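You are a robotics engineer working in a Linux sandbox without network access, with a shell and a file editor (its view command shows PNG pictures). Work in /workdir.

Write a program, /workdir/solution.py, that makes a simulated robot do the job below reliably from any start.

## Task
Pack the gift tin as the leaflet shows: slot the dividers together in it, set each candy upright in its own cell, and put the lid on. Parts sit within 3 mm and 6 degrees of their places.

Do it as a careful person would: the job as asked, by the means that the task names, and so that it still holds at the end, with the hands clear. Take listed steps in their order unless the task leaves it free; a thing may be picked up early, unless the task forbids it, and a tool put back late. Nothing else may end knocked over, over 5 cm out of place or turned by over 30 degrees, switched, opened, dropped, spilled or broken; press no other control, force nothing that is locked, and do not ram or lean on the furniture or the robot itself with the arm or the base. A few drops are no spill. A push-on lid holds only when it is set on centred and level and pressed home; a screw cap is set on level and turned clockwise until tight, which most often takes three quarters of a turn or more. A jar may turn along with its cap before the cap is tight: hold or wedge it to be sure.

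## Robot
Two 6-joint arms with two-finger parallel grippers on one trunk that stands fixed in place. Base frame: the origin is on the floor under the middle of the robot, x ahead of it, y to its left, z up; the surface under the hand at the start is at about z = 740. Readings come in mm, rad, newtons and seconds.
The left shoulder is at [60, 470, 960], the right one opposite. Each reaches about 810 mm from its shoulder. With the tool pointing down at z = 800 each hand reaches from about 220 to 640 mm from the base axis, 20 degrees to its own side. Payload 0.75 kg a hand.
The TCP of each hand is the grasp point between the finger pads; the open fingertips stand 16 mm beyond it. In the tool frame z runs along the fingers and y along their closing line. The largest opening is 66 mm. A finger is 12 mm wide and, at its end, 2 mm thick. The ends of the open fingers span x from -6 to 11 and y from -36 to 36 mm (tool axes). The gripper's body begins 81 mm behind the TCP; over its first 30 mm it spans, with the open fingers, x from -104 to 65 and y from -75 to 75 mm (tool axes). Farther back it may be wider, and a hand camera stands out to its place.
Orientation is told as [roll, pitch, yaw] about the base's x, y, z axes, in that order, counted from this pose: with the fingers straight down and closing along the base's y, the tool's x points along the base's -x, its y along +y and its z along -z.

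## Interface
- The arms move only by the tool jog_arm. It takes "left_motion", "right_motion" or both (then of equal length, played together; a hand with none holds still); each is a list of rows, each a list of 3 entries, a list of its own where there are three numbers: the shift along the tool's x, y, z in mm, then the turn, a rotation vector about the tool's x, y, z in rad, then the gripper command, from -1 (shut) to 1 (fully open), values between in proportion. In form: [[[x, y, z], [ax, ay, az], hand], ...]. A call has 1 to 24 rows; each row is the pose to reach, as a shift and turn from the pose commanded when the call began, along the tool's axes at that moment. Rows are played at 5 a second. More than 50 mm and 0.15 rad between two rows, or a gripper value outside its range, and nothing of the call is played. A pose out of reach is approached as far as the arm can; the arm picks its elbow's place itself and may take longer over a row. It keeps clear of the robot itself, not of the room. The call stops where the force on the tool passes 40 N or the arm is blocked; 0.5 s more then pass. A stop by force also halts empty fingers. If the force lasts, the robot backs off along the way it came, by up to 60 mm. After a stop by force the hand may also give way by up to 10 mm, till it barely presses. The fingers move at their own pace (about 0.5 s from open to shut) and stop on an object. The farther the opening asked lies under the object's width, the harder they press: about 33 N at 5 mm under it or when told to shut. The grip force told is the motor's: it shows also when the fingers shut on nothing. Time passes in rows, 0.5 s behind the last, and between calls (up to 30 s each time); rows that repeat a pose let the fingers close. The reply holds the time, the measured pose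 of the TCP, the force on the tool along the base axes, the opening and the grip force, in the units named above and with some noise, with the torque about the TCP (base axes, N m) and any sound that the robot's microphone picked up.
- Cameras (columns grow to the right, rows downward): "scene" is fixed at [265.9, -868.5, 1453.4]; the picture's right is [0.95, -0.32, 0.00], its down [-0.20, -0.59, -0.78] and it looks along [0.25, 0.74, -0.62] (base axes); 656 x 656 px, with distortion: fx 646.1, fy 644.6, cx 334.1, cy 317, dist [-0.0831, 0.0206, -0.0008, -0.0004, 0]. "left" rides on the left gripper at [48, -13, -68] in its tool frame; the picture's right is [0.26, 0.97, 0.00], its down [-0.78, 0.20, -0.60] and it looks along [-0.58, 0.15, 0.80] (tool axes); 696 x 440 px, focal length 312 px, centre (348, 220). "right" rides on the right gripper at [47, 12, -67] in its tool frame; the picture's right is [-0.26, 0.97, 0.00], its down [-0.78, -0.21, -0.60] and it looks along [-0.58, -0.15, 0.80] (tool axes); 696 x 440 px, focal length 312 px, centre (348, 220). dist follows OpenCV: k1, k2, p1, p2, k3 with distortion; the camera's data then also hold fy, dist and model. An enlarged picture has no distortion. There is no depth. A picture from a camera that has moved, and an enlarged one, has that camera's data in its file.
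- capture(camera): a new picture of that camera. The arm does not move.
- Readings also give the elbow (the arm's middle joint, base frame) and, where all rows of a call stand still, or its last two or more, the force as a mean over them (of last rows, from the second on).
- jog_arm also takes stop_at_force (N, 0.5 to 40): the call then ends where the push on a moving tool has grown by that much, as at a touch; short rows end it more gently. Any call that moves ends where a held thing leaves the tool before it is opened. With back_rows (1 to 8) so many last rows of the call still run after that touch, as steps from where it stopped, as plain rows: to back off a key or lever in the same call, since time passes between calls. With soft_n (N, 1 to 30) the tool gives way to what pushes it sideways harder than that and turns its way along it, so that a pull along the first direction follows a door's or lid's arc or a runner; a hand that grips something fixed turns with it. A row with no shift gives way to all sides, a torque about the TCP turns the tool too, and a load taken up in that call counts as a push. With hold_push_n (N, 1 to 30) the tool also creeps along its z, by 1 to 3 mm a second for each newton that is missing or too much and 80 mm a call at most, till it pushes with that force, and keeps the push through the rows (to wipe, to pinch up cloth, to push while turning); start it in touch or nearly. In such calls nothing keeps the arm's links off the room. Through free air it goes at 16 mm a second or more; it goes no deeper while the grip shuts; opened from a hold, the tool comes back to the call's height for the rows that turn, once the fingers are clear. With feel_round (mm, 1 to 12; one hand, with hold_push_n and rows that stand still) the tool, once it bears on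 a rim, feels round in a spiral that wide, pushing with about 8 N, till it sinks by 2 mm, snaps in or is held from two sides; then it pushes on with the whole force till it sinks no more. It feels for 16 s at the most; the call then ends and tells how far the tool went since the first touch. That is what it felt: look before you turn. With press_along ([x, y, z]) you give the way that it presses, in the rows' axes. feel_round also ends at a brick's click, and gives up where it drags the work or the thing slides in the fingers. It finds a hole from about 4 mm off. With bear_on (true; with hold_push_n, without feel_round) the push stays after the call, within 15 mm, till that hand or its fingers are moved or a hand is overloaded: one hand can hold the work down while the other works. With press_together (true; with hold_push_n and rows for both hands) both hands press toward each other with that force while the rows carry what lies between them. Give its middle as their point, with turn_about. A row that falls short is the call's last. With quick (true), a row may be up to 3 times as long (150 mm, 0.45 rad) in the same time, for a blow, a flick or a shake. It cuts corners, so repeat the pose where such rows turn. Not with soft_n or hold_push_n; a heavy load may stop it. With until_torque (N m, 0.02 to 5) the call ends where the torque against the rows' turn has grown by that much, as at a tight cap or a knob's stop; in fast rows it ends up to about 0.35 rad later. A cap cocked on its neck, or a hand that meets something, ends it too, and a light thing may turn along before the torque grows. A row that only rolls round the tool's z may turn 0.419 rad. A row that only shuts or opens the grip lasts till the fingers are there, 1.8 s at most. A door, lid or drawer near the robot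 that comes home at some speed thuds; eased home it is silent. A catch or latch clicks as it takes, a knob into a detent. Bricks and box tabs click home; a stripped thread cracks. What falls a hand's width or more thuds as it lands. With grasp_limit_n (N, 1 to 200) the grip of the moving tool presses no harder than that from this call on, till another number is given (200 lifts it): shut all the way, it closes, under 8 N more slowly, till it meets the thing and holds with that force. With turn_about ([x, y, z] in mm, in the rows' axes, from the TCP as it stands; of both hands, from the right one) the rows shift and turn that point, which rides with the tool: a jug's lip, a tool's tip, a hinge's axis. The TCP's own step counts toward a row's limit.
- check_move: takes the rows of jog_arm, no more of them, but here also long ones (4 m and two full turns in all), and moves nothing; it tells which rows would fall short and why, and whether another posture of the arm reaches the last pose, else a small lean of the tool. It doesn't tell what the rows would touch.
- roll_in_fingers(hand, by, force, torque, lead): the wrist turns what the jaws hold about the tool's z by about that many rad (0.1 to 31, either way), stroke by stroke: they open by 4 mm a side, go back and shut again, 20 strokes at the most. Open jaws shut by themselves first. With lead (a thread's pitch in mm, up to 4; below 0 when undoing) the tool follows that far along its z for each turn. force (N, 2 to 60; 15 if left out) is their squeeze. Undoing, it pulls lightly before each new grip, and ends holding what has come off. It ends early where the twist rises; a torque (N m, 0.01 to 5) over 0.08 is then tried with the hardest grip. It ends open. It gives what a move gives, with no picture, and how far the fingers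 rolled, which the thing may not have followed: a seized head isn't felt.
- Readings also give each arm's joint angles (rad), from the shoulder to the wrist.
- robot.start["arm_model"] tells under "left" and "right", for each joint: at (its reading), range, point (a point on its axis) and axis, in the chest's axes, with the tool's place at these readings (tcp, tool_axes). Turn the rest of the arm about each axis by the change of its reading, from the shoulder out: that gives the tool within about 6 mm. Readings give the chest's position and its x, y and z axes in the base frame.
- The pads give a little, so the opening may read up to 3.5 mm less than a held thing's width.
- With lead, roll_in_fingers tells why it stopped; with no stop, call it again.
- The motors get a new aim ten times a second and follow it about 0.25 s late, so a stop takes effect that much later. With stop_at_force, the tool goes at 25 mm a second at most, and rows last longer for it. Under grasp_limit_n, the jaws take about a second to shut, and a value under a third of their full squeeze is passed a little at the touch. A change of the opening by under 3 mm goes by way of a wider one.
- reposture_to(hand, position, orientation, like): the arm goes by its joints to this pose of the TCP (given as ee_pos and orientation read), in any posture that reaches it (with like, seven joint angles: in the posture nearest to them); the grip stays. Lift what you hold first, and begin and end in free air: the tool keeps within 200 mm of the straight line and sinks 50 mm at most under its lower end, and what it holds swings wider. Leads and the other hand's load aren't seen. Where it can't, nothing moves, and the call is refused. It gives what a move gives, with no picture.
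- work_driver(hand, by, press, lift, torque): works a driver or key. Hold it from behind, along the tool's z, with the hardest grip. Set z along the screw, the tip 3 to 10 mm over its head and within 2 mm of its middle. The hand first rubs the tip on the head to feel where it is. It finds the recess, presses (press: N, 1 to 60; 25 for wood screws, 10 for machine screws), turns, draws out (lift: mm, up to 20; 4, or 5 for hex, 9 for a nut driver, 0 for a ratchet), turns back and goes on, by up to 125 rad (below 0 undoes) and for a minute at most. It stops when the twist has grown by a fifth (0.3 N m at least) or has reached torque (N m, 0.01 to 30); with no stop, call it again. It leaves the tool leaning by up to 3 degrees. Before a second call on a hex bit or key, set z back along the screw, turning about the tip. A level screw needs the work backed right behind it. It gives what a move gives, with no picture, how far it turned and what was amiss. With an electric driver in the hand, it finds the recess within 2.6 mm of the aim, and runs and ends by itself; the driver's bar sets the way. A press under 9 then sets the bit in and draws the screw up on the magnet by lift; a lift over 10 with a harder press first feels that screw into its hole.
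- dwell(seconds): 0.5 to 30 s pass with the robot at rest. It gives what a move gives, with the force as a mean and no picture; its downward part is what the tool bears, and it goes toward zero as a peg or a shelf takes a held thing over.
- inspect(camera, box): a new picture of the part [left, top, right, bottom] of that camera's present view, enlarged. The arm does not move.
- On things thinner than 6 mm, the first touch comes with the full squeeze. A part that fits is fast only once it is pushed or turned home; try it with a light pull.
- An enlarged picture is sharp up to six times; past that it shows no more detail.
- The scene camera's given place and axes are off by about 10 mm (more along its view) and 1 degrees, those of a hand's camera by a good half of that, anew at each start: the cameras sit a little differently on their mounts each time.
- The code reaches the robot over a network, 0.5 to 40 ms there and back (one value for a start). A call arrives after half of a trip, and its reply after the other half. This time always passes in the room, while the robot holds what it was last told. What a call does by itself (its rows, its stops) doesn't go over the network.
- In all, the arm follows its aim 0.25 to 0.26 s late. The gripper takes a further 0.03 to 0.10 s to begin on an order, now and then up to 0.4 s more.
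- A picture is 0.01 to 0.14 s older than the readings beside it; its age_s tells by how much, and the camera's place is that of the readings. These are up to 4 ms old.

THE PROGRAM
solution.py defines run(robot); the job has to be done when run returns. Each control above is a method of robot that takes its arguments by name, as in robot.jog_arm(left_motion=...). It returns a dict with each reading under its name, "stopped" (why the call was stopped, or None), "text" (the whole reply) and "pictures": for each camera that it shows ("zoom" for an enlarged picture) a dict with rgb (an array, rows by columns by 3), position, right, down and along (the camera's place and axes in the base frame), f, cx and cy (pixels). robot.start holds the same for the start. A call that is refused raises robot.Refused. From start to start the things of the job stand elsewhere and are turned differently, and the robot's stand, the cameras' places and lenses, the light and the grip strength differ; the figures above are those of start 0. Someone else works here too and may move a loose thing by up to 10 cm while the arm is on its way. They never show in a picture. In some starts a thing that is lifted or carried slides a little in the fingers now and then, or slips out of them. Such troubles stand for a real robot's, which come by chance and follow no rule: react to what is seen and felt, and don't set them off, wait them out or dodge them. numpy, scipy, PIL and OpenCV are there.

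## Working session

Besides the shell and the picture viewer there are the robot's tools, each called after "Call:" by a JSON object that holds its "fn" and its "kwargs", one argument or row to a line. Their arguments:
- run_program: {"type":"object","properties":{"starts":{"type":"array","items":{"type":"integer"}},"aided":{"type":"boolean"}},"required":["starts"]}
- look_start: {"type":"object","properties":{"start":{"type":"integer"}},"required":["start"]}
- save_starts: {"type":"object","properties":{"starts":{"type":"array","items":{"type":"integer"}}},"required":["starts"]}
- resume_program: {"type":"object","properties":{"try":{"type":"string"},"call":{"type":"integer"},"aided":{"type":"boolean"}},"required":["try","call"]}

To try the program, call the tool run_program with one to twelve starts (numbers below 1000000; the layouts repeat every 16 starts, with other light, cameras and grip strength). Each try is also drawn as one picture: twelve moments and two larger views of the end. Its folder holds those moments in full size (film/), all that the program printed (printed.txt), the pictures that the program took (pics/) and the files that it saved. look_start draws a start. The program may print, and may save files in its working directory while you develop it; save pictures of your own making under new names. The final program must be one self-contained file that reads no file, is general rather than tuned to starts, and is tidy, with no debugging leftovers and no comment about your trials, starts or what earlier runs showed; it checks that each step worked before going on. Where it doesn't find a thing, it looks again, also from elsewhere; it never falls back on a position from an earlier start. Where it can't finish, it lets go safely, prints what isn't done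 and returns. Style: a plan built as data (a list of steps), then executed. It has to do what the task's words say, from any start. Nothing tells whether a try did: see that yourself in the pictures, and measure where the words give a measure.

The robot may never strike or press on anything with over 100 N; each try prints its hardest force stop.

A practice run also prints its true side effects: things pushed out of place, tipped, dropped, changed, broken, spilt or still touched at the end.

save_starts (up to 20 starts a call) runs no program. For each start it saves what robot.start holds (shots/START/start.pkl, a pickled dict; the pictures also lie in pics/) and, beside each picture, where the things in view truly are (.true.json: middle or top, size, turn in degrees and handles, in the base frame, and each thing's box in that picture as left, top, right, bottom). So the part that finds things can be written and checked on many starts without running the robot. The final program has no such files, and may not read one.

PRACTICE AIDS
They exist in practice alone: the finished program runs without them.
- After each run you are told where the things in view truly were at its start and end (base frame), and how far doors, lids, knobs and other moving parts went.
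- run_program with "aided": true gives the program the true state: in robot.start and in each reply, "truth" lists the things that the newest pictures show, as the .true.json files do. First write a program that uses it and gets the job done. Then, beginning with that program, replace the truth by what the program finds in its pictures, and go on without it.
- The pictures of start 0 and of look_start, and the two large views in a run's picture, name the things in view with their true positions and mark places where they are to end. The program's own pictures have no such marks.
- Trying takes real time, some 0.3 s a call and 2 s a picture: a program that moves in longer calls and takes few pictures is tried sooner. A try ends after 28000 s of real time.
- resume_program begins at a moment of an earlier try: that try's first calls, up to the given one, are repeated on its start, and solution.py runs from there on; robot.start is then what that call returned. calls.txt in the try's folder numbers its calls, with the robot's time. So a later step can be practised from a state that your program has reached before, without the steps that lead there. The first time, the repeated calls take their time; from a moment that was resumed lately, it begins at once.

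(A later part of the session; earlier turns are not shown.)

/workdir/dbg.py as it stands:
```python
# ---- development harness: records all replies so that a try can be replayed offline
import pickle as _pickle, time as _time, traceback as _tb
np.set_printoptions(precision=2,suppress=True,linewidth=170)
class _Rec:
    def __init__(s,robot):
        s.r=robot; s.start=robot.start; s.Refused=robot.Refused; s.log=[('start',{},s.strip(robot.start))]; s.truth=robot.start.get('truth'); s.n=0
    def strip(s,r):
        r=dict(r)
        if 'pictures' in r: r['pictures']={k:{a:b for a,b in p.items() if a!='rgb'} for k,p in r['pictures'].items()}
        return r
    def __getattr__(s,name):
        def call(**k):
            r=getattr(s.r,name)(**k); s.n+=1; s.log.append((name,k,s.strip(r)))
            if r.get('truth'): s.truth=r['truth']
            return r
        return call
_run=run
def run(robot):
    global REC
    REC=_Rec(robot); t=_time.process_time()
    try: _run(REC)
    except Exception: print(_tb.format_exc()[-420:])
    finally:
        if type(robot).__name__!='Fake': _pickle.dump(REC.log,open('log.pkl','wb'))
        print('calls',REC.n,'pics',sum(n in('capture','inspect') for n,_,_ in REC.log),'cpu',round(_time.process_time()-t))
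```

```bash
cd /workdir && wc -l src/*.py dev_run.py dbg.py build.py && cat build.py && cat src/p1_geometry.py src/p2_arm.py
```

```text
  120 src/p1_geometry.py
  259 src/p2_arm.py
  241 src/p3_vision.py
  173 src/p4_parts.py
   81 src/p5_calibration.py
  144 src/p6_world.py
   97 src/p6z_planner.py
  437 src/p7_job.py
   54 dev_run.py
   25 dbg.py
    6 build.py
 1637 total
import sys,glob,os
os.chdir('/workdir')
src=''.join(open(f).read() for f in sorted(glob.glob('src/p*.py')))
open('clean.py','w').write(src.rstrip()+'\n')
tail=''.join(open(f).read()+'\n' for f in sys.argv[1:])
open('solution.py','w').write(src.rstrip()+'\n'+('\n\n'+tail if tail else ''))
"""Pack the gift tin: slot the dividers, set the nine candies, press the lid on.

The joint readings of these arms are some degrees off, so each arm first calibrates itself from
pictures of the tin.  Every part is then measured again just before it is gripped, in the hand
and after it is set down.  Lengths are in mm and angles in rad; a pose is a 4 x 4 matrix.
"""
import copy
import functools
import itertools
import math
from dataclasses import dataclass, field

import cv2
import numpy as np
from numpy.linalg import inv, norm

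DEG = math.pi / 180
TABLE = 740.0
HALF_TURN = np.diag([-1.0, -1.0, 1.0, 1.0])


class Trouble(Exception):
    """An action did not come out as planned."""


class TinMissing(Trouble):
    """The tin is not where it was last seen."""


# ---------------------------------------------------------------------------------- geometry

def rotv(vector):
    return cv2.Rodrigues(np.asarray(vector, float))[0]


def spin(axis, angle):
    """Rotation about one of the coordinate axes."""
    i, j = (axis + 1) % 3, (axis + 2) % 3
    R = np.eye(3)
    R[i, i] = R[j, j] = math.cos(angle)
    R[j, i] = math.sin(angle)
    R[i, j] = -R[j, i]
    return R


def frame(position=(0, 0, 0), rotation=None):
    T = np.eye(4)
    T[:3, 3] = position
    if rotation is not None:
        T[:3, :3] = rotation
    return T


def flat(x, y, z, yaw=0.0):
    return frame((x, y, z), spin(2, yaw))


def nudge(motion):
    """Pose from a shift and a rotation vector; twist is its inverse."""
    return frame(motion[:3], rotv(motion[3:]))


def twist(T):
    return np.r_[T[:3, 3], cv2.Rodrigues(T[:3, :3])[0].ravel()]


def gap(A, B):
    """Shift and turn that lead from B to A, along the base axes."""
    return twist(frame(A[:3, 3] - B[:3, 3], A[:3, :3] @ B[:3, :3].T))


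def blend(A, B, share):
    step = gap(B, A) * share
    return frame(A[:3, 3] + step[:3], rotv(step[3:]) @ A[:3, :3])


def apply(T, points):
    return np.asarray(points, float) @ T[:3, :3].T + T[:3, 3]


def unit(vectors):
    return vectors / (norm(vectors, axis=-1, keepdims=True) + 1e-12)


def yaw_of(T):
    return math.atan2(T[1, 0], T[0, 0])


def tilt_of(T):
    return math.acos(min(1.0, T[2, 2]))


def levelled(T, z=None):
    return flat(T[0, 3], T[1, 3], T[2, 3] if z is None else z, yaw_of(T))


def raised(T, height):
    return frame((0, 0, height)) @ T


def apart(A, B):
    """Horizontal distance of two poses."""
    return norm(A[:2, 3] - B[:2, 3])


def corners(xs, ys, zs):
    return np.array(list(itertools.product(xs, ys, zs)), float)


def pointing_down(yaw, lean=0.0, sway=0.0):
    """Tool axes: fingers down and leaning towards the heading yaw, the camera behind them."""
    return spin(2, yaw) @ spin(1, -lean) @ spin(0, sway) @ np.diag([-1.0, 1.0, -1.0])


def slopes(function, x, steps):
    """Value and Jacobian of a function by forward differences."""
    value = function(x)
    return value, np.column_stack([(function(x + d) - value) / d.sum() for d in np.diag(steps)])


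# -------------------------------------------------------------------------------------- arms

UPPER_ARM, ELBOW_OFFSET, FOREARM, HAND = 300.0, 60.0, 300.0, 200.5
FLANGE = np.array([[0, 0, 1.0], [0, 1, 0], [-1, 0, 0]])
JOINT_LOW = np.array([-2.9, -0.9, 0.42, -1.45, 0.1, -2.93])
JOINT_HIGH = np.array([2.9, 1.21, 2.75, 1.45, 2.1, 2.93])
FULL_OPENING = 66.0
TIP = 17.5      # how far the fingertips stand beyond the tool point

# Calibration: joint offsets, sag of shoulder and elbow, base shift, link lengths, camera mount.
CALIBRATION_SPREAD = np.r_[[2.5 * DEG] * 6, [0.5 * DEG] * 2, [4.0] * 3, [1.5] * 2,
                           [8.0] * 3, [0.7 * DEG] * 3]
POSE_STEPS = np.array([0.01] * 3 + [1e-4] * 3)

# Cross-sections of a finger: tool z, least and greatest x, inner and outer face from the pad.
FINGER = np.array([[TIP, -4.5, 5.7, 0, 2], [-10, -14.5, 11.5, 0, 14.2], [-35, -23.5, 17, 3, 22],
                   [-45, -30, 25, 4, 29], [-62, -30, 25, 4, 29]])


def finger_points(opening, sign, levels):
    x0, x1, y0, y1 = (np.interp(-levels, -FINGER[:, 0], FINGER[:, k]) for k in range(1, 5))
    return np.vstack([np.column_stack([x, sign * (opening / 2 + y), levels])
                      for x in (x0, (x0 + x1) / 2, x1) for y in (y0, y1)])


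@functools.cache
def hand_points(opening):
    """Points on the fingers, the camera and the gripper's body, in the tool frame."""
    levels = np.r_[np.arange(TIP, -22, -2.5), -28, -35, -45, -62]
    return np.vstack([finger_points(opening, 1, levels), finger_points(opening, -1, levels),
                      [(x, y, z) for x, z in ((40, -66), (58, -58), (72, -76)) for y in (-27, 0, 27)],
                      corners(np.linspace(-104, 65, 6), np.linspace(-75, 75, 5), (-81, -150))])


def forward(q, stretch=(0, 0)):
    """Tool pose relative to the shoulder."""
    R = spin(2, q[0]) @ spin(1, q[1])
    elbow = R @ (ELBOW_OFFSET, 0, UPPER_ARM + stretch[0])
    R = R @ spin(1, q[2] - math.pi / 2)
    wrist = elbow + R[:, 0] * (FOREARM + stretch[1])
    R = R @ spin(0, q[3]) @ spin(1, q[4]) @ spin(0, q[5]) @ FLANGE
    return frame(wrist + R[:, 2] * HAND, R)


def inverse(T, stretch=(0, 0)):
    """Joint angles, elbow up, for a tool pose relative to the shoulder; stretched if too far."""
    x, y, z = T[:3, 3] - HAND * T[:3, 2]
    upper, fore = math.hypot(ELBOW_OFFSET, UPPER_ARM + stretch[0]), FOREARM + stretch[1]
    crook = math.atan2(ELBOW_OFFSET, UPPER_ARM + stretch[0])
    span = min(max(math.sqrt(x * x + y * y + z * z), 50), upper + fore - 1e-6)
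    waist = math.atan2(y, x)
    shoulder = (math.atan2(math.hypot(x, y), z) - crook
                - math.acos((upper ** 2 + span ** 2 - fore ** 2) / (2 * upper * span)))
    elbow = crook + math.pi - math.acos((upper ** 2 + fore ** 2 - span ** 2) / (2 * upper * fore))
    M = (spin(2, waist) @ spin(1, shoulder + elbow - math.pi / 2)).T @ T[:3, :3] @ FLANGE.T
    return np.array([waist, shoulder, elbow, math.atan2(M[1, 0], -M[2, 0]),
                     math.acos(min(1.0, M[0, 0])), math.atan2(M[0, 1], M[0, 2])])


def deflection(q, calibration):
    """How far the joints truly stand from their readings."""
    elbow, wrist = math.sin(q[1] + 0.2), math.sin(q[1] + q[2])
    sag = calibration[6:8] * (elbow + 0.6 * wrist, wrist)
    return calibration[:6] + (0, sag[0], sag[1], 0, 0, 0)


def lag(q, sense):
    """How far the joints trail their command, by their weight and by friction in this sense."""
    reach = norm(apply(forward(q), (0, 0, -HAND))[:2]) / 100
    sag, friction = np.array([[0, -5.7 - 4 * reach, -5.5, 0, 0, 0], [2, 4 + 3 * reach, 4, 1.5, 1.5, 2]])
    return (sag + sense * friction) / 1000


class Arm:
    """One arm: its calibrated kinematics, its motions and its camera."""

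    def __init__(self, robot, side):
        start = robot.start
        self.robot, self.side = robot, side
        shoulder = np.add(start['arm_model'][side]['point'][1], np.round(start['chest position']))
        self.base = frame(shoulder)
        self.calibration = np.zeros(len(CALIBRATION_SPREAD))
        self.opening = FULL_OPENING
        self.sense, self.free_pushes = 1, []    # of the elbow, and force readings, on the way down
        self.read(start)
        self.command = forward(self.q)      # in the robot's own terms, relative to the shoulder
        self.mount = inv(self.base @ forward(self.q)) @ camera_pose(start['pictures'][side])

    def read(self, reply):
        roll, pitch, yaw = reply[self.side + '_orientation']
        axes = spin(2, yaw) @ spin(1, pitch) @ spin(0, roll) @ pointing_down(0)
        self.q = inverse(inv(self.base) @ frame(reply[self.side + '_ee_pos'], axes))
        self.width, self.push = reply[self.side + '_gripper_width'], reply[self.side + '_wrist_force'][2]

    # kinematics

    def tool_at(self, q, calibration=None):
        c = self.calibration if calibration is None else calibration
        return frame(c[8:11]) @ self.base @ forward(q + deflection(q, c), c[11:13])

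    def camera_mount(self, calibration=None):
        return self.mount @ nudge((self.calibration if calibration is None else calibration)[13:])

    def camera_at(self, q, calibration=None):
        return self.tool_at(q, calibration) @ self.camera_mount(calibration)

    @property
    def tool(self):
        return self.tool_at(self.q)

    def joints(self, T):
        """The readings at which the tool truly has this pose."""
        c = self.calibration
        q = true = inverse(frame(-c[8:11] - self.base[:3, 3]) @ T, c[11:13])
        for _ in range(2):
            q = true - deflection(q, c)
        return q

    def slack(self, T):
        """Distance of a pose from the nearest limit of the joints; below zero if out of reach."""
        q = self.joints(T)
        return min((q - JOINT_LOW).min(), (JOINT_HIGH - q).min())

    def bearing(self, point):
        return math.atan2(point[1] - self.base[1, 3], point[0] - self.base[0, 3])

    # motions

    def play(self, commands, **options):
        """Send commanded poses as rows, at the present opening."""
        poses = [self.command]
        for T in commands:
            last, step = poses[-1], gap(T, poses[-1])
            count = math.ceil(max(norm(step[:3]) / 48, norm(step[3:]) / 0.145, 0.5))
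            poses += [blend(last, T, k / count) for k in range(1, count + 1)]
        grip = 2 * self.opening / FULL_OPENING - 1
        for k in range(0, len(poses) - 1, 24):
            steps = [twist(inv(poses[k]) @ T).tolist() for T in poses[k + 1:k + 25]]
            rows = [[step[:3], step[3:], grip] for step in steps]
            reply = self.robot.jog_arm(**{self.side + '_motion': rows}, **options)
            self.read(reply)
            if reply['stopped'] or 'out of reach' in reply['text']:
                self.command = forward(self.q)
                raise Trouble(f'the {self.side} arm stopped: {reply["stopped"] or "out of reach"}')
        self.command = commands[-1]

    def anchor(self):
        """Replace the unknown command that holds the arm at the start by a known one."""
        position = (self.base @ forward(self.q))[:3, 3] + (0, 0, 15)
        self.read(self.robot.reposture_to(hand=self.side, position=position.tolist(), orientation=[0, 0, 0],
                                          like=list(self.robot.start[self.side + '_joint angles'])))
        self.command = inv(self.base) @ frame(position, pointing_down(0))

    def follow(self, path):
        """Go through joint positions, leading each joint by its lag."""
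        sense, commands = np.zeros(6), []
        for last, q in zip([self.q] + path, path):
            sense = np.where(abs(q - last) > 0.0005, np.sign(q - last), sense)
            commands.append(forward(q + lag(q, sense)))
        self.play(commands + commands[-1:])

    def through(self, poses, step=32.0):
        """Move the tool along straight lines from pose to pose, by at most step mm a row."""
        path = []
        for start, end in zip([self.tool] + poses, poses):
            way = gap(end, start)
            count = math.ceil(max(norm(way[:3]) / step, norm(way[3:]) / 0.13, 0.5))
            path += [self.joints(blend(start, end, k / count)) for k in range(1, count + 1)]
        self.follow([np.clip(q, JOINT_LOW, JOINT_HIGH) for q in path])

    def aim(self, T, tolerance):
        """Come down on a pose, each joint from the same side, till the axes are within tolerance."""
        target = T
        for _ in range(8):
            q = self.joints(target)
            above = self.joints(raised(target, 8)) + np.array([1, -1, 0, 1, 0, 1]) * 0.008
            self.follow([above, above, (above + q) / 2, q])
            error = gap(T, self.tool)
            SETTLE('aim', error)
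            if norm(error[3:] * (0.6, 0.6, 1)) < tolerance and norm(error[:3]) < 4:
                return
            target = frame(target[:3, 3] + 0.6 * error[:3], rotv(0.6 * error[3:]) @ target[:3, :3])

    def shift(self, way, rolls=(0, 0), **options):
        """Shift the command by a vector and roll it to these angles; other turns unsettle the arm."""
        step = forward(self.joints(frame(way) @ self.tool))[:3, 3] - forward(self.q)[:3, 3]
        self.play([frame(step) @ self.command @ flat(0, 0, 0, roll * DEG) for roll in rolls], **options)

    def arc(self, T):
        """How far the tool goes outwards for each mm that it sinks while the elbow keeps still."""
        wrist = apply(inv(self.base) @ T, (0, 0, -HAND))
        return wrist[2] / norm(wrist[:2])

    def poise(self, T, height, tolerance):
        """Stand over a pose, ready to glide down on it, a little to the side that glide corrects."""
        above = raised(T, height)
        self.sense, self.free_pushes = (1 if self.arc(above) > 0 else -1), []
        outward = spin(2, self.bearing(T[:3, 3]))[:, 0]
        self.aim(frame(self.sense * outward) @ above, tolerance)

    def glide(self, T, force=3.0, stage=6.0):
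        """Sink to a position in short stages, each of which makes up for the drift of the last.

        No stage turns the elbow back, for its friction would throw the tool off.  Tells whether
        the tool got there; if it meets something, it bears on it with about this force.
        """
        axes, shortfall = spin(2, self.bearing(T[:3, 3])), 0
        while shortfall < 2 * force:
            height, error = self.tool[2, 3], (T[:3, 3] - self.tool[:3, 3]) @ axes
            SETTLE('glide', gap(T, self.tool), self.push)
            if error[2] > -0.8:
                return True
            drop = 1.5 if shortfall > 0.5 or self.load > 1.5 else np.clip(-0.4 * error[2], 2, stage)
            out, across = np.clip(0.6 * error[:2] * (abs(error[:2]) > 0.25), -1.5, 1.5)
            arc = self.arc(self.tool)
            self.shift(axes @ (np.clip(out, *sorted((arc * drop, (arc - 0.25 * self.sense) * drop))), across, -drop))
            shortfall = max(0, shortfall + 0.7 * drop - (height - self.tool[2, 3]))
            if len(self.free_pushes) < 3:
                self.free_pushes.append(self.push)
            elif self.load > force:
                break
        SETTLE('touch', gap(T, self.tool), self.push)
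        return False

    @property
    def load(self):
        """The force with which the sinking tool bears on something."""
        return self.push - np.median(self.free_pushes or [self.push])

    def rise(self, height):
        """Go straight up, taking up the joints' friction first."""
        self.through([raised(self.tool, 1.5), raised(self.tool, 4), raised(self.tool, height)], 10)

    def set_opening(self, opening, **options):
        self.opening = opening
        self.play([self.command] * 2, **options)

    # camera

    def sees(self, T, points):
        """The share of these points that lies within the picture when the tool has this pose."""
        local = apply(inv(T @ self.camera_mount()), points)
        return (abs(local[:, :2]) < local[:, 2:] * (1.0, 0.62)).all(1).mean()

    def look(self, around=None):
        """Take a picture, enlarged round the given points if there are any."""
        camera = self.camera_at(self.q)
        if around is None:
            picture = self.robot.capture(camera=self.side)['pictures'][self.side]
        else:
            box = zoom_box(self.robot.start['pictures'][self.side], apply(inv(camera), around))
            picture = self.robot.inspect(camera=self.side, box=box)['pictures']['zoom']
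        view = View(picture, camera, self.q)
        for sign, k in itertools.product((1, -1), range(len(FINGER) - 1)):
            levels = np.linspace(FINGER[k, 0], FINGER[k + 1, 0], 5)
            view.hide(apply(self.tool, finger_points(self.width, sign, levels)), margin=1.5)
        return view
```

```bash
cd /workdir && cat src/p7_job.py
```

```text
# ------------------------------------------------------------------------------ moving and seeing

class Workcell:
    """Both arms and what they know of the things on the table."""

    def __init__(self, robot):
        self.robot = robot
        self.left, self.right = self.arms = [Arm(robot, side) for side in ('left', 'right')]
        self.calibration = Calibration(self.arms)
        self.tin, self.parts = None, []
        self.held = None        # the transfer under way, with its grip as last measured

    def other(self, arm):
        return self.right if arm is self.left else self.left

    def loose(self, kind):
        return [part for part in self.parts if part.kind == kind and not part.packed]

    def contents(self):
        return [part for part in self.parts if part.packed]

    def carried_by(self, arm):
        return self.held.part if self.held and self.held.arm is arm else None

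    def stance(self, arm, bearing, radius, height):
        """Tool pose at a radius from the shoulder; bearings count towards the other arm."""
        yaw = bearing * DEG * (1 if arm is self.right else -1)
        position = arm.base[:3, 3] + spin(2, yaw) @ (radius, 0, TABLE + height - arm.base[2, 3])
        return frame(position, pointing_down(yaw))

    def park(self, arm):
        home = self.stance(arm, -8, 280, 230)
        if apart(arm.tool, home) > 40:
            self.travel(arm, home)

    def travel(self, arm, goal):
        """Go up, over whatever is in between and down to a pose; a held part stays level."""
        load, points = self.carried_by(arm), hand_points(arm.opening)
        start, end = arm.q, arm.joints(goal)
        count = math.ceil(max(norm(gap(goal, arm.tool)[:3]) / 15, abs(end - start).max() / 0.06, 1))
        poses = [arm.tool_at(start + (end - start) * k / count) for k in range(count + 1)]
        if load:
            points = np.vstack([points, apply(inv(self.held.grip), load.hull())])
            poses = [upright(T, self.held.grip) for T in poses]
        others = [part for part in self.parts if part is not load]
        floor = TABLE + (50 if others else 70)
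        for T in poses:
            body = apply(T, points)
            low = body[:, 2].min()
            while floor < TABLE + 200 and clearance(body + (0, 0, max(0, floor - low)), others) < 12:
                floor = max(floor, low) + 3
        poses = [raised(T, max(0, floor - apply(T, points)[:, 2].min())) for T in poses]
        arm.through([poses[0], *poses[::2], poses[-1], poses[-1], goal])

    def viewpoints(self, arm, target, distances):
        """Tool poses from which the camera has a point in clear view."""
        poses, hand = [], hand_points(FULL_OPENING)
        for turn, lean, sway, distance in itertools.product(
                range(-150, 151, 30), (-25, -10, 10, 25), (-20, 0, 20), distances):
            axes = pointing_down(arm.bearing(target) + turn * DEG, lean * DEG, sway * DEG)
            T = frame(target - axes @ apply(arm.camera_mount(), np.array([0, -0.16, 1]) * distance), axes)
            body = apply(T, hand)
            if arm.slack(T) > 0.1 and body[:, 2].min() > TABLE + 70 and body[:, 0].max() < 690:
                poses.append(T)
        return poses

    def overview(self, arm, near, points):
        """Take a picture of all these points from a pose that is much like the given one."""
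        heading, leans = -unit(near[:3, 0] * (1, 1, 0)), [0] if self.carried_by(arm) else range(-40, 21, 5)
        poses = [frame(near[:3, 3] - back * heading + (0, 0, up), near[:3, :3] @ spin(1, -lean * DEG))
                 for back in range(-60, 181, 15) for up in range(60, 181, 20) for lean in leans]
        poses = [T for T in poses if arm.slack(T) > 0.05]
        if not poses:
            raise Trouble(f'the {arm.side} camera cannot get a good view')
        self.travel(arm, min(poses, key=lambda T: norm(arm.joints(T) - arm.joints(near)) - 8 * arm.sees(T, points)))
        return arm.look()

    # the survey

    def measure_fingers(self, arm):
        for opening in (28.0, FULL_OPENING):
            arm.set_opening(opening)
            view = arm.look()
            seen = fit_fingers(view, arm.tool, arm.width)
            if seen.share > 0.7:
                self.calibration.add_fingers(arm, view, seen)

    def scan(self, arm):
        self.park(self.other(arm))
        shots = []
        for radius, bearings, height in ((250, (0, 45), 290), (400, (60, 32, 4), 250), (520, (0, 25, 48), 190)):
            for bearing in bearings:
                self.travel(arm, self.stance(arm, bearing, radius, height))
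                shots.append((arm, arm.look()))
        return shots

    def move_tin(self, pose):
        """Note a new pose of the tin; what is packed goes along."""
        pose = pose if (inv(self.tin.pose) @ pose)[0, 0] > 0 else pose @ HALF_TURN
        for part in self.contents():
            part.pose = pose @ inv(self.tin.pose) @ part.pose
        self.tin.pose = pose

    def find_tin(self, view):
        """The tin in a picture that shows all of it, wherever it may have gone."""
        yaws = yaw_of(self.tin.pose) + np.arange(-44, 45, 4) * DEG
        guesses = [self.tin.pose, search([view], TIN_PATTERN, around(self.tin.pose, 130), yaws, 4)[0]]
        if not self.calibration.places:
            guesses.append(guesses[1] @ flat(0, 0, 0, 90 * DEG))
        return best(fit([view], guess, tin_outline, spread_of(15, 15, 4, 4), (24, 16, 10, 6, 4, 2, 1.5))
                    for guess in guesses)

    def calibrate(self, arm, count):
        """Learn an arm's errors from the views of the tin that teach the most."""
        self.park(self.other(arm))
        arm.opening = FULL_OPENING
        for _ in range(count):
            poses = self.viewpoints(arm, raised(self.tin.pose, 20)[:3, 3], (230, 310, 390))
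            if not poses:
                return
            self.travel(arm, max(poses, key=lambda T: self.calibration.doubt(arm, T, self.tin.pose)))
            view = arm.look()
            seen = self.find_tin(view)
            if seen.share > 0.72 and seen.matched > 100:
                self.move_tin(self.calibration.add_tin(arm, view, seen))

    def find_parts(self, shots):
        """Rebuild the list of loose things from pictures of the whole table."""
        for arm, view in shots:
            view.pose = arm.camera_at(view.joints)
        views = [view.without([self.tin]) for _, view in shots]
        lid, tray, rack, foot = (search(views, pattern, area, np.radians(yaws), pitch)[0]
                                 for pattern, area, yaws, pitch in FURNITURE)
        parts = [self.tin, Part('lid', lid), Part('tray', tray), Part('rack', rack),
                 Part('leaflet', foot @ frame(rotation=spin(1, LEAFLET_LEAN)) @ frame((50, 0, 0)))]
        for kind, y in RACK_SLOTS:
            seen = fit_divider(views, rack @ frame((0, y, RACK_FLOOR)), kind, 2, 6, 2)
            LOG('   rack', kind, seen.matched, seen.share)
            if seen.share > 0.3:
                parts.append(Part(kind, levelled(seen.pose, TABLE + RACK_FLOOR)))
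        self.parts = parts + find_candies(views, WORK_AREA, parts) + self.contents()

    def survey(self):
        for arm in self.arms:
            arm.anchor()
            self.measure_fingers(arm)
        shots = self.scan(self.left) + self.scan(self.right)
        found = [search([view], TIN_PATTERN, WORK_AREA, np.arange(0, 180, 6) * DEG, 6) for _, view in shots]
        self.tin = Part('tin', max(found, key=lambda entry: entry[1])[0])
        for arm in sorted(self.arms, key=lambda arm: apart(arm.base, self.tin.pose)):
            self.calibrate(arm, 6)
            for view in (view for taker, view in shots if taker is arm):
                view.pose = arm.camera_at(view.joints)
                seen = fit([view], self.tin.pose, tin_outline, spread_of(8, 8, 2, 2), (12, 8, 4, 2, 1.5))
                if seen.share > 0.8 and seen.matched > 100:
                    self.move_tin(self.calibration.add_tin(arm, view, seen))
        self.find_parts(shots)

    # close looks

    def sight_tin(self, view, doubt=1):
        """Correct the tin's pose from a picture; the doubt widens the search."""
        if self.held:
            self.held.part.pose = self.held.arm.tool @ inv(self.held.grip)
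        view = view.without(self.contents() + ([self.held.part] if self.held else []))
        seen = fit([view], levelled(self.tin.pose, TABLE), tin_outline, doubt * spread_of(4, 2, 0.8, 1.5),
                   (8 * doubt, 5 * doubt, 4, 3, 2, 1.5))
        FIT('tin', seen, levelled(self.tin.pose, TABLE))
        if seen.share < 0.6 or seen.matched < 20:
            raise TinMissing('the tin is not where it was')
        self.move_tin(seen.pose)

    def behold_tin(self, arm, near):
        """Correct the tin's pose from a picture of all of it, taken in a posture like this one."""
        view = self.overview(arm, near, apply(self.tin.pose, self.tin.hull() * (0.9, 0.9, 1)))
        self.sight_tin(view, 2)
        return view

    def sight(self, part, view):
        """Correct the pose of a part from a close picture."""
        if part is self.tin:
            return self.sight_tin(view)
        if part.kind in CANDIES:
            guess = part.pose if part.packed else standing(part.pose, self.parts)
            seen = fit_candy([view], guess, part.kind, 12, 30)
            LOG('   kind', candy_kind(view, seen.pose))
        elif part.kind == 'lid':
            seen = fit([view], part.pose, lid_outline, spread_of(5, 1, 0.3, 3), (10, 6, 4, 2, 1))
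        elif part.packed:
            seen = fit_divider([view], self.tin.pose @ part.place, part.kind, 0, 8, 0.3)
        else:
            seen = fit_divider([view], part.pose, part.kind, 10, 10, 2)
        FIT(part.kind, seen, part.pose)
        if seen.share < 0.5:
            raise Trouble(f'the {part.kind} is not where it was')
        part.pose = seen.pose if part.packed else levelled(seen.pose)

    def sight_held(self):
        """Correct the grip from a picture of the part in the hand."""
        arm, part = self.held.arm, self.held.part
        part.pose = arm.tool @ inv(self.held.grip)
        if part.kind in CANDIES:
            view = arm.look(apply(part.pose, part.hull() * 1.3)).unmasked()
            seen = fit_candy([view], part.pose, part.kind, 6, 15)
        else:
            seen = fit([arm.look()], part.pose, lid_outline, spread_of(2, 2, 3, 3), (6, 4, 2, 1))
        FIT('held', seen, part.pose)
        if seen.share > 0.5:
            part.pose = seen.pose
            self.held.grip = inv(part.pose) @ arm.tool

    def offset(self, part, place):
        """Shift and turn of a part from a place in the tin, in the axes of that place."""
        T = inv(self.tin.pose @ place) @ part.pose
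        return twist(T if T[0, 0] > 0 else T @ HALF_TURN)

    def sits(self, part):
        """Whether a packed part is at its place, with a margin for the errors of measuring."""
        offset = self.offset(part, part.place)
        LOG('   sits', part.kind, offset * (1, 1, 1, 57, 57, 57))
        turn = 0 if part.kind == 'truffle' else abs(offset[5])
        return norm(offset[:2]) < 2.2 and turn < {'long divider': 1.2, 'short divider': 3}.get(part.kind, 4) * DEG


# ----------------------------------------------------------------------------------- the job

SIDESTEPS = (0, 0, 1.5, -1.5, 3, -3)


class Packer(Workcell):

    def pick(self, transfer):
        arm, part, handling = transfer.arm, transfer.part, HANDLING[transfer.part.kind]
        self.park(self.other(arm))
        large = part.kind in DIVIDER_LENGTH or part.kind == 'lid'
        if large:
            arm.opening = 40
            self.sight(part, self.overview(arm, part.pose @ transfer.grip, apply(part.pose, part.hull() * (1.1, 1, 1))))
        arm.opening = approach_opening(part)
        self.travel(arm, raised(part.pose @ transfer.grip, handling.hover))
        if not large:
            self.sight(part, arm.look())
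        grip = part.pose @ transfer.grip
        arm.poise(grip, handling.hover, 0.7 * DEG)
        if not arm.glide(grip) and arm.tool[2, 3] > grip[2, 3] + 3:
            raise Trouble(f'the fingers met something on the way to the {part.kind}')
        before = arm.tool
        arm.set_opening(0, grasp_limit_n=handling.squeeze)
        LOG('   gripped', part.kind, arm.width, twist(inv(grip) @ before) * (1, 1, 1, 57, 57, 57), twist(inv(before) @ arm.tool)[:3])
        if abs(arm.width - handling.width) > 5:
            raise Trouble(f'the {part.kind} is not in the fingers')
        part.place, transfer.grip = None, centred(inv(part.pose) @ arm.tool, part.kind)
        self.held = transfer
        arm.rise(45 if self.tin.margin(part.pose[:3, 3]) < 0 and part is not self.tin else 25)

    def release(self):
        held, self.held = self.held, None
        held.part.pose, held.part.place = levelled(held.arm.tool @ inv(held.grip), held.goal[2, 3]), held.place
        LOG('   put', held.part.kind, twist(inv(held.goal) @ held.arm.tool @ inv(held.grip)) * (1, 1, 1, 57, 57, 57), held.arm.load)
        if held.arm.load > 1.5:
            held.arm.shift((0, 0, min(held.arm.load, 20)))
        held.arm.set_opening(HANDLING[held.part.kind].release)
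        held.arm.rise(50)

    def destination(self):
        """The tool pose that brings the held part to its goal."""
        if self.held.place is not None:
            self.held.goal = self.tin.pose @ self.held.place
        return self.held.goal @ self.held.grip

    def set_down(self, attempt):
        """Stand the held part on the table or on the floor of the tin."""
        held, arm = self.held, self.held.arm
        rise = 24 if held.place is None else TIN_HEIGHT + 10
        if held.place is not None:
            self.behold_tin(arm, self.destination())
        self.travel(arm, raised(self.destination(), rise))
        if held.place is not None:
            if held.grip[2, 0] > -0.1:
                self.sight_held()
            before = self.tin.pose
            self.sight_tin(arm.look(), 0.5)
            LOG('   hover', twist(inv(before @ held.place) @ self.tin.pose @ held.place) * (1, 1, 1, 57, 57, 57))
        final = self.destination()
        for again in range(3):
            if again:
                arm.rise(30)
            arm.poise(final, rise, 0.7 * DEG)
            arm.glide(raised(final, -3 * (held.place is None)), 2.5)
            if arm.tool[2, 3] > final[2, 3] + 6:
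                raise Trouble(f'the {held.part.kind} met something on the way down')
            if held.place is None or apart(arm.tool, final) < 1.3:
                return

    def astray(self, goal):
        """How far the ends of the held divider lie to the side of a goal."""
        offset = twist(inv(goal) @ self.held.arm.tool @ inv(self.held.grip))
        return abs(offset[1]) + abs(offset[5]) * (TIN[0] if self.held.part.kind == 'long divider' else CELL[1] / 2)

    def slot_in(self, attempt):
        """Lower a divider askew past the rim, then square into its slots; each attempt aims anew."""
        arm, rise = self.held.arm, TIN_HEIGHT + 16
        self.behold_tin(arm, self.destination())
        final = self.destination()
        aim = self.held.goal @ frame((0, SIDESTEPS[attempt % len(SIDESTEPS)], 0))
        final = aim @ self.held.grip
        self.travel(arm, raised(final, rise))
        arm.poise(final, rise, 0.4 * DEG)
        arm.glide(raised(final, TIN_HEIGHT + 3))
        ENDS(self, 'rim')
        askew = math.degrees(gap(final, arm.tool)[5])
        arm.shift((0, 0, 0), (12, 12))
        arm.glide(raised(final, TIN_HEIGHT - 7))
        arm.shift((0, 0, 0), [-12 - askew] * 2)
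        ENDS(self, 'inside')
        arm.glide(raised(final, 21))
        ENDS(self, 'gate')
        if self.astray(aim) > 2.2:
            raise Trouble('the divider is off its slots')
        if not arm.glide(raised(final, 11), 2.2, 2):
            ENDS(self, 'caught')
            arm.shift((0, 0, 0), 1.5 * np.array([1, 1, -1, -1, 0, 0]))
            ENDS(self, 'wiggled')
        arm.glide(raised(final, -3), 5)
        ENDS(self, 'touch')
        if arm.tool[2, 3] > final[2, 3] + 3.5:
            raise Trouble('the divider does not go in')
        arm.glide(raised(final, -5), 7)
        ENDS(self, 'home')
        self.sight_tin(arm.look())
        self.destination()
        ENDS(self, 'seen')
        if self.astray(self.held.goal) > 3.5:
            raise Trouble('the divider went past its slots')

    def press_on(self, attempt):
        """Set the lid on the tin and press it home."""
        arm, rise = self.held.arm, 30
        self.travel(arm, raised(self.destination(), rise))
        self.sight_held()
        final = self.destination()
        self.travel(arm, raised(final, rise))
        arm.look()
        arm.poise(final, rise, 0.4 * DEG)
        for force in (4, 4, 8, 14, 20, 28):
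            arm.glide(raised(final, -25), force)
            LOG('   lid', twist(inv(self.held.goal) @ arm.tool @ inv(self.held.grip)) * (1, 1, 1, 57, 57, 57), arm.load)
            arm.look()

    def transfer(self, transfer):
        if transfer is None:
            raise Trouble('no grip reaches both places')
        kind = transfer.part.kind
        LOG('transfer', transfer.arm.side, kind, transfer.part.pose[:2, 3], '->', transfer.goal[:2, 3], 'lean', round(-math.degrees(math.asin(transfer.grip[2, 0]))), transfer.arm.joints(transfer.goal @ transfer.grip))
        self.pick(transfer)
        lower = self.slot_in if kind in DIVIDER_LENGTH else self.press_on if kind == 'lid' else self.set_down
        for attempt in range(12):
            try:
                lower(attempt)
                return self.release()
            except Trouble as trouble:
                LOG('TROUBLE', trouble)
                if not self.held or abs(transfer.arm.width - HANDLING[kind].width) > 5:
                    raise
                transfer.arm.rise(50)
                if isinstance(trouble, TinMissing):
                    self.calibrate(self.other(transfer.arm), 2)
                    self.park(self.other(transfer.arm))
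        raise Trouble(f'the {kind} cannot be set down')

    def bring_tin(self):
        station = stations(self.tin, self.arms, self.parts)[0]
        if station is self.tin.pose:
            return
        for candy in in_the_way(station, self.parts):
            self.transfer(plan_restaging(self.arms, candy, [], self.parts + [Part('tin', station)]))
        self.transfer(plan_transfer(self.arms, self.tin, [station], self.parts))
        for arm in self.arms:
            self.calibrate(arm, 5)

    def bring(self, parts, place):
        """Take the handiest of these parts to a place in the tin; returns the transfer."""
        goals = turned(parts[0].kind, self.tin.pose @ place)
        options = [plan_transfer(self.arms, part, goals, self.parts) for part in parts]
        if not any(options):
            self.transfer(plan_restaging(self.arms, parts[0], goals, self.parts))
            options = [plan_transfer(self.arms, parts[0], goals, self.parts)]
        chosen = max(options, key=lambda option: option.score if option else -math.inf)
        if chosen:
            chosen.place = inv(self.tin.pose) @ chosen.goal
        self.transfer(chosen)
        return chosen

    def pack(self, kind, column, row):
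        place = flat(column * CELL[0], row * CELL[1], TIN_FLOOR, 90 * DEG * (kind == 'short divider'))
        parts = [part for part in self.contents() if part.kind == kind and apart(part.place, place) < 1]
        while not (parts and self.sits(parts[0])):
            if not parts + self.loose(kind):
                raise Trouble(f'no {kind} is in sight')
            done = self.bring(parts or self.loose(kind), place)
            parts, view = [done.part], done.arm.look()
            self.sight_tin(view)
            self.sight(done.part, view)
            HOOK('packed', self, done)

    def close(self):
        self.bring(self.loose('lid'), flat(0, 0, TIN_HEIGHT - 10))

    def recover(self):
        for arm in self.arms:
            if arm.tool[2, 3] < TABLE + 100:
                arm.rise(50)
        self.held = None
        for arm in self.arms:
            self.park(arm)
            arm.set_opening(FULL_OPENING)
        self.calibrate(min(self.arms, key=lambda arm: apart(arm.base, self.tin.pose)), 2)
        self.find_parts(self.scan(self.left) + self.scan(self.right))


PLAN = [
    ('survey',),
    ('bring_tin',),
    ('pack', 'long divider', 0, 0.5), ('pack', 'long divider', 0, -0.5),
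    ('pack', 'short divider', 0.5, 0), ('pack', 'short divider', -0.5, 0),
    ('pack', 'praline', -1, 1), ('pack', 'praline', -1, 0), ('pack', 'praline', 1, 0), ('pack', 'praline', 1, -1),
    ('pack', 'chocolate', 1, 1), ('pack', 'chocolate', -1, -1),
    ('pack', 'divinity', 0, 1), ('pack', 'divinity', 0, -1),
    ('pack', 'truffle', 0, 0),
    ('close',),
]


def run(robot):
    packer = Packer(robot)
    for action, *arguments in PLAN:
        getattr(packer, action)(*arguments)
```

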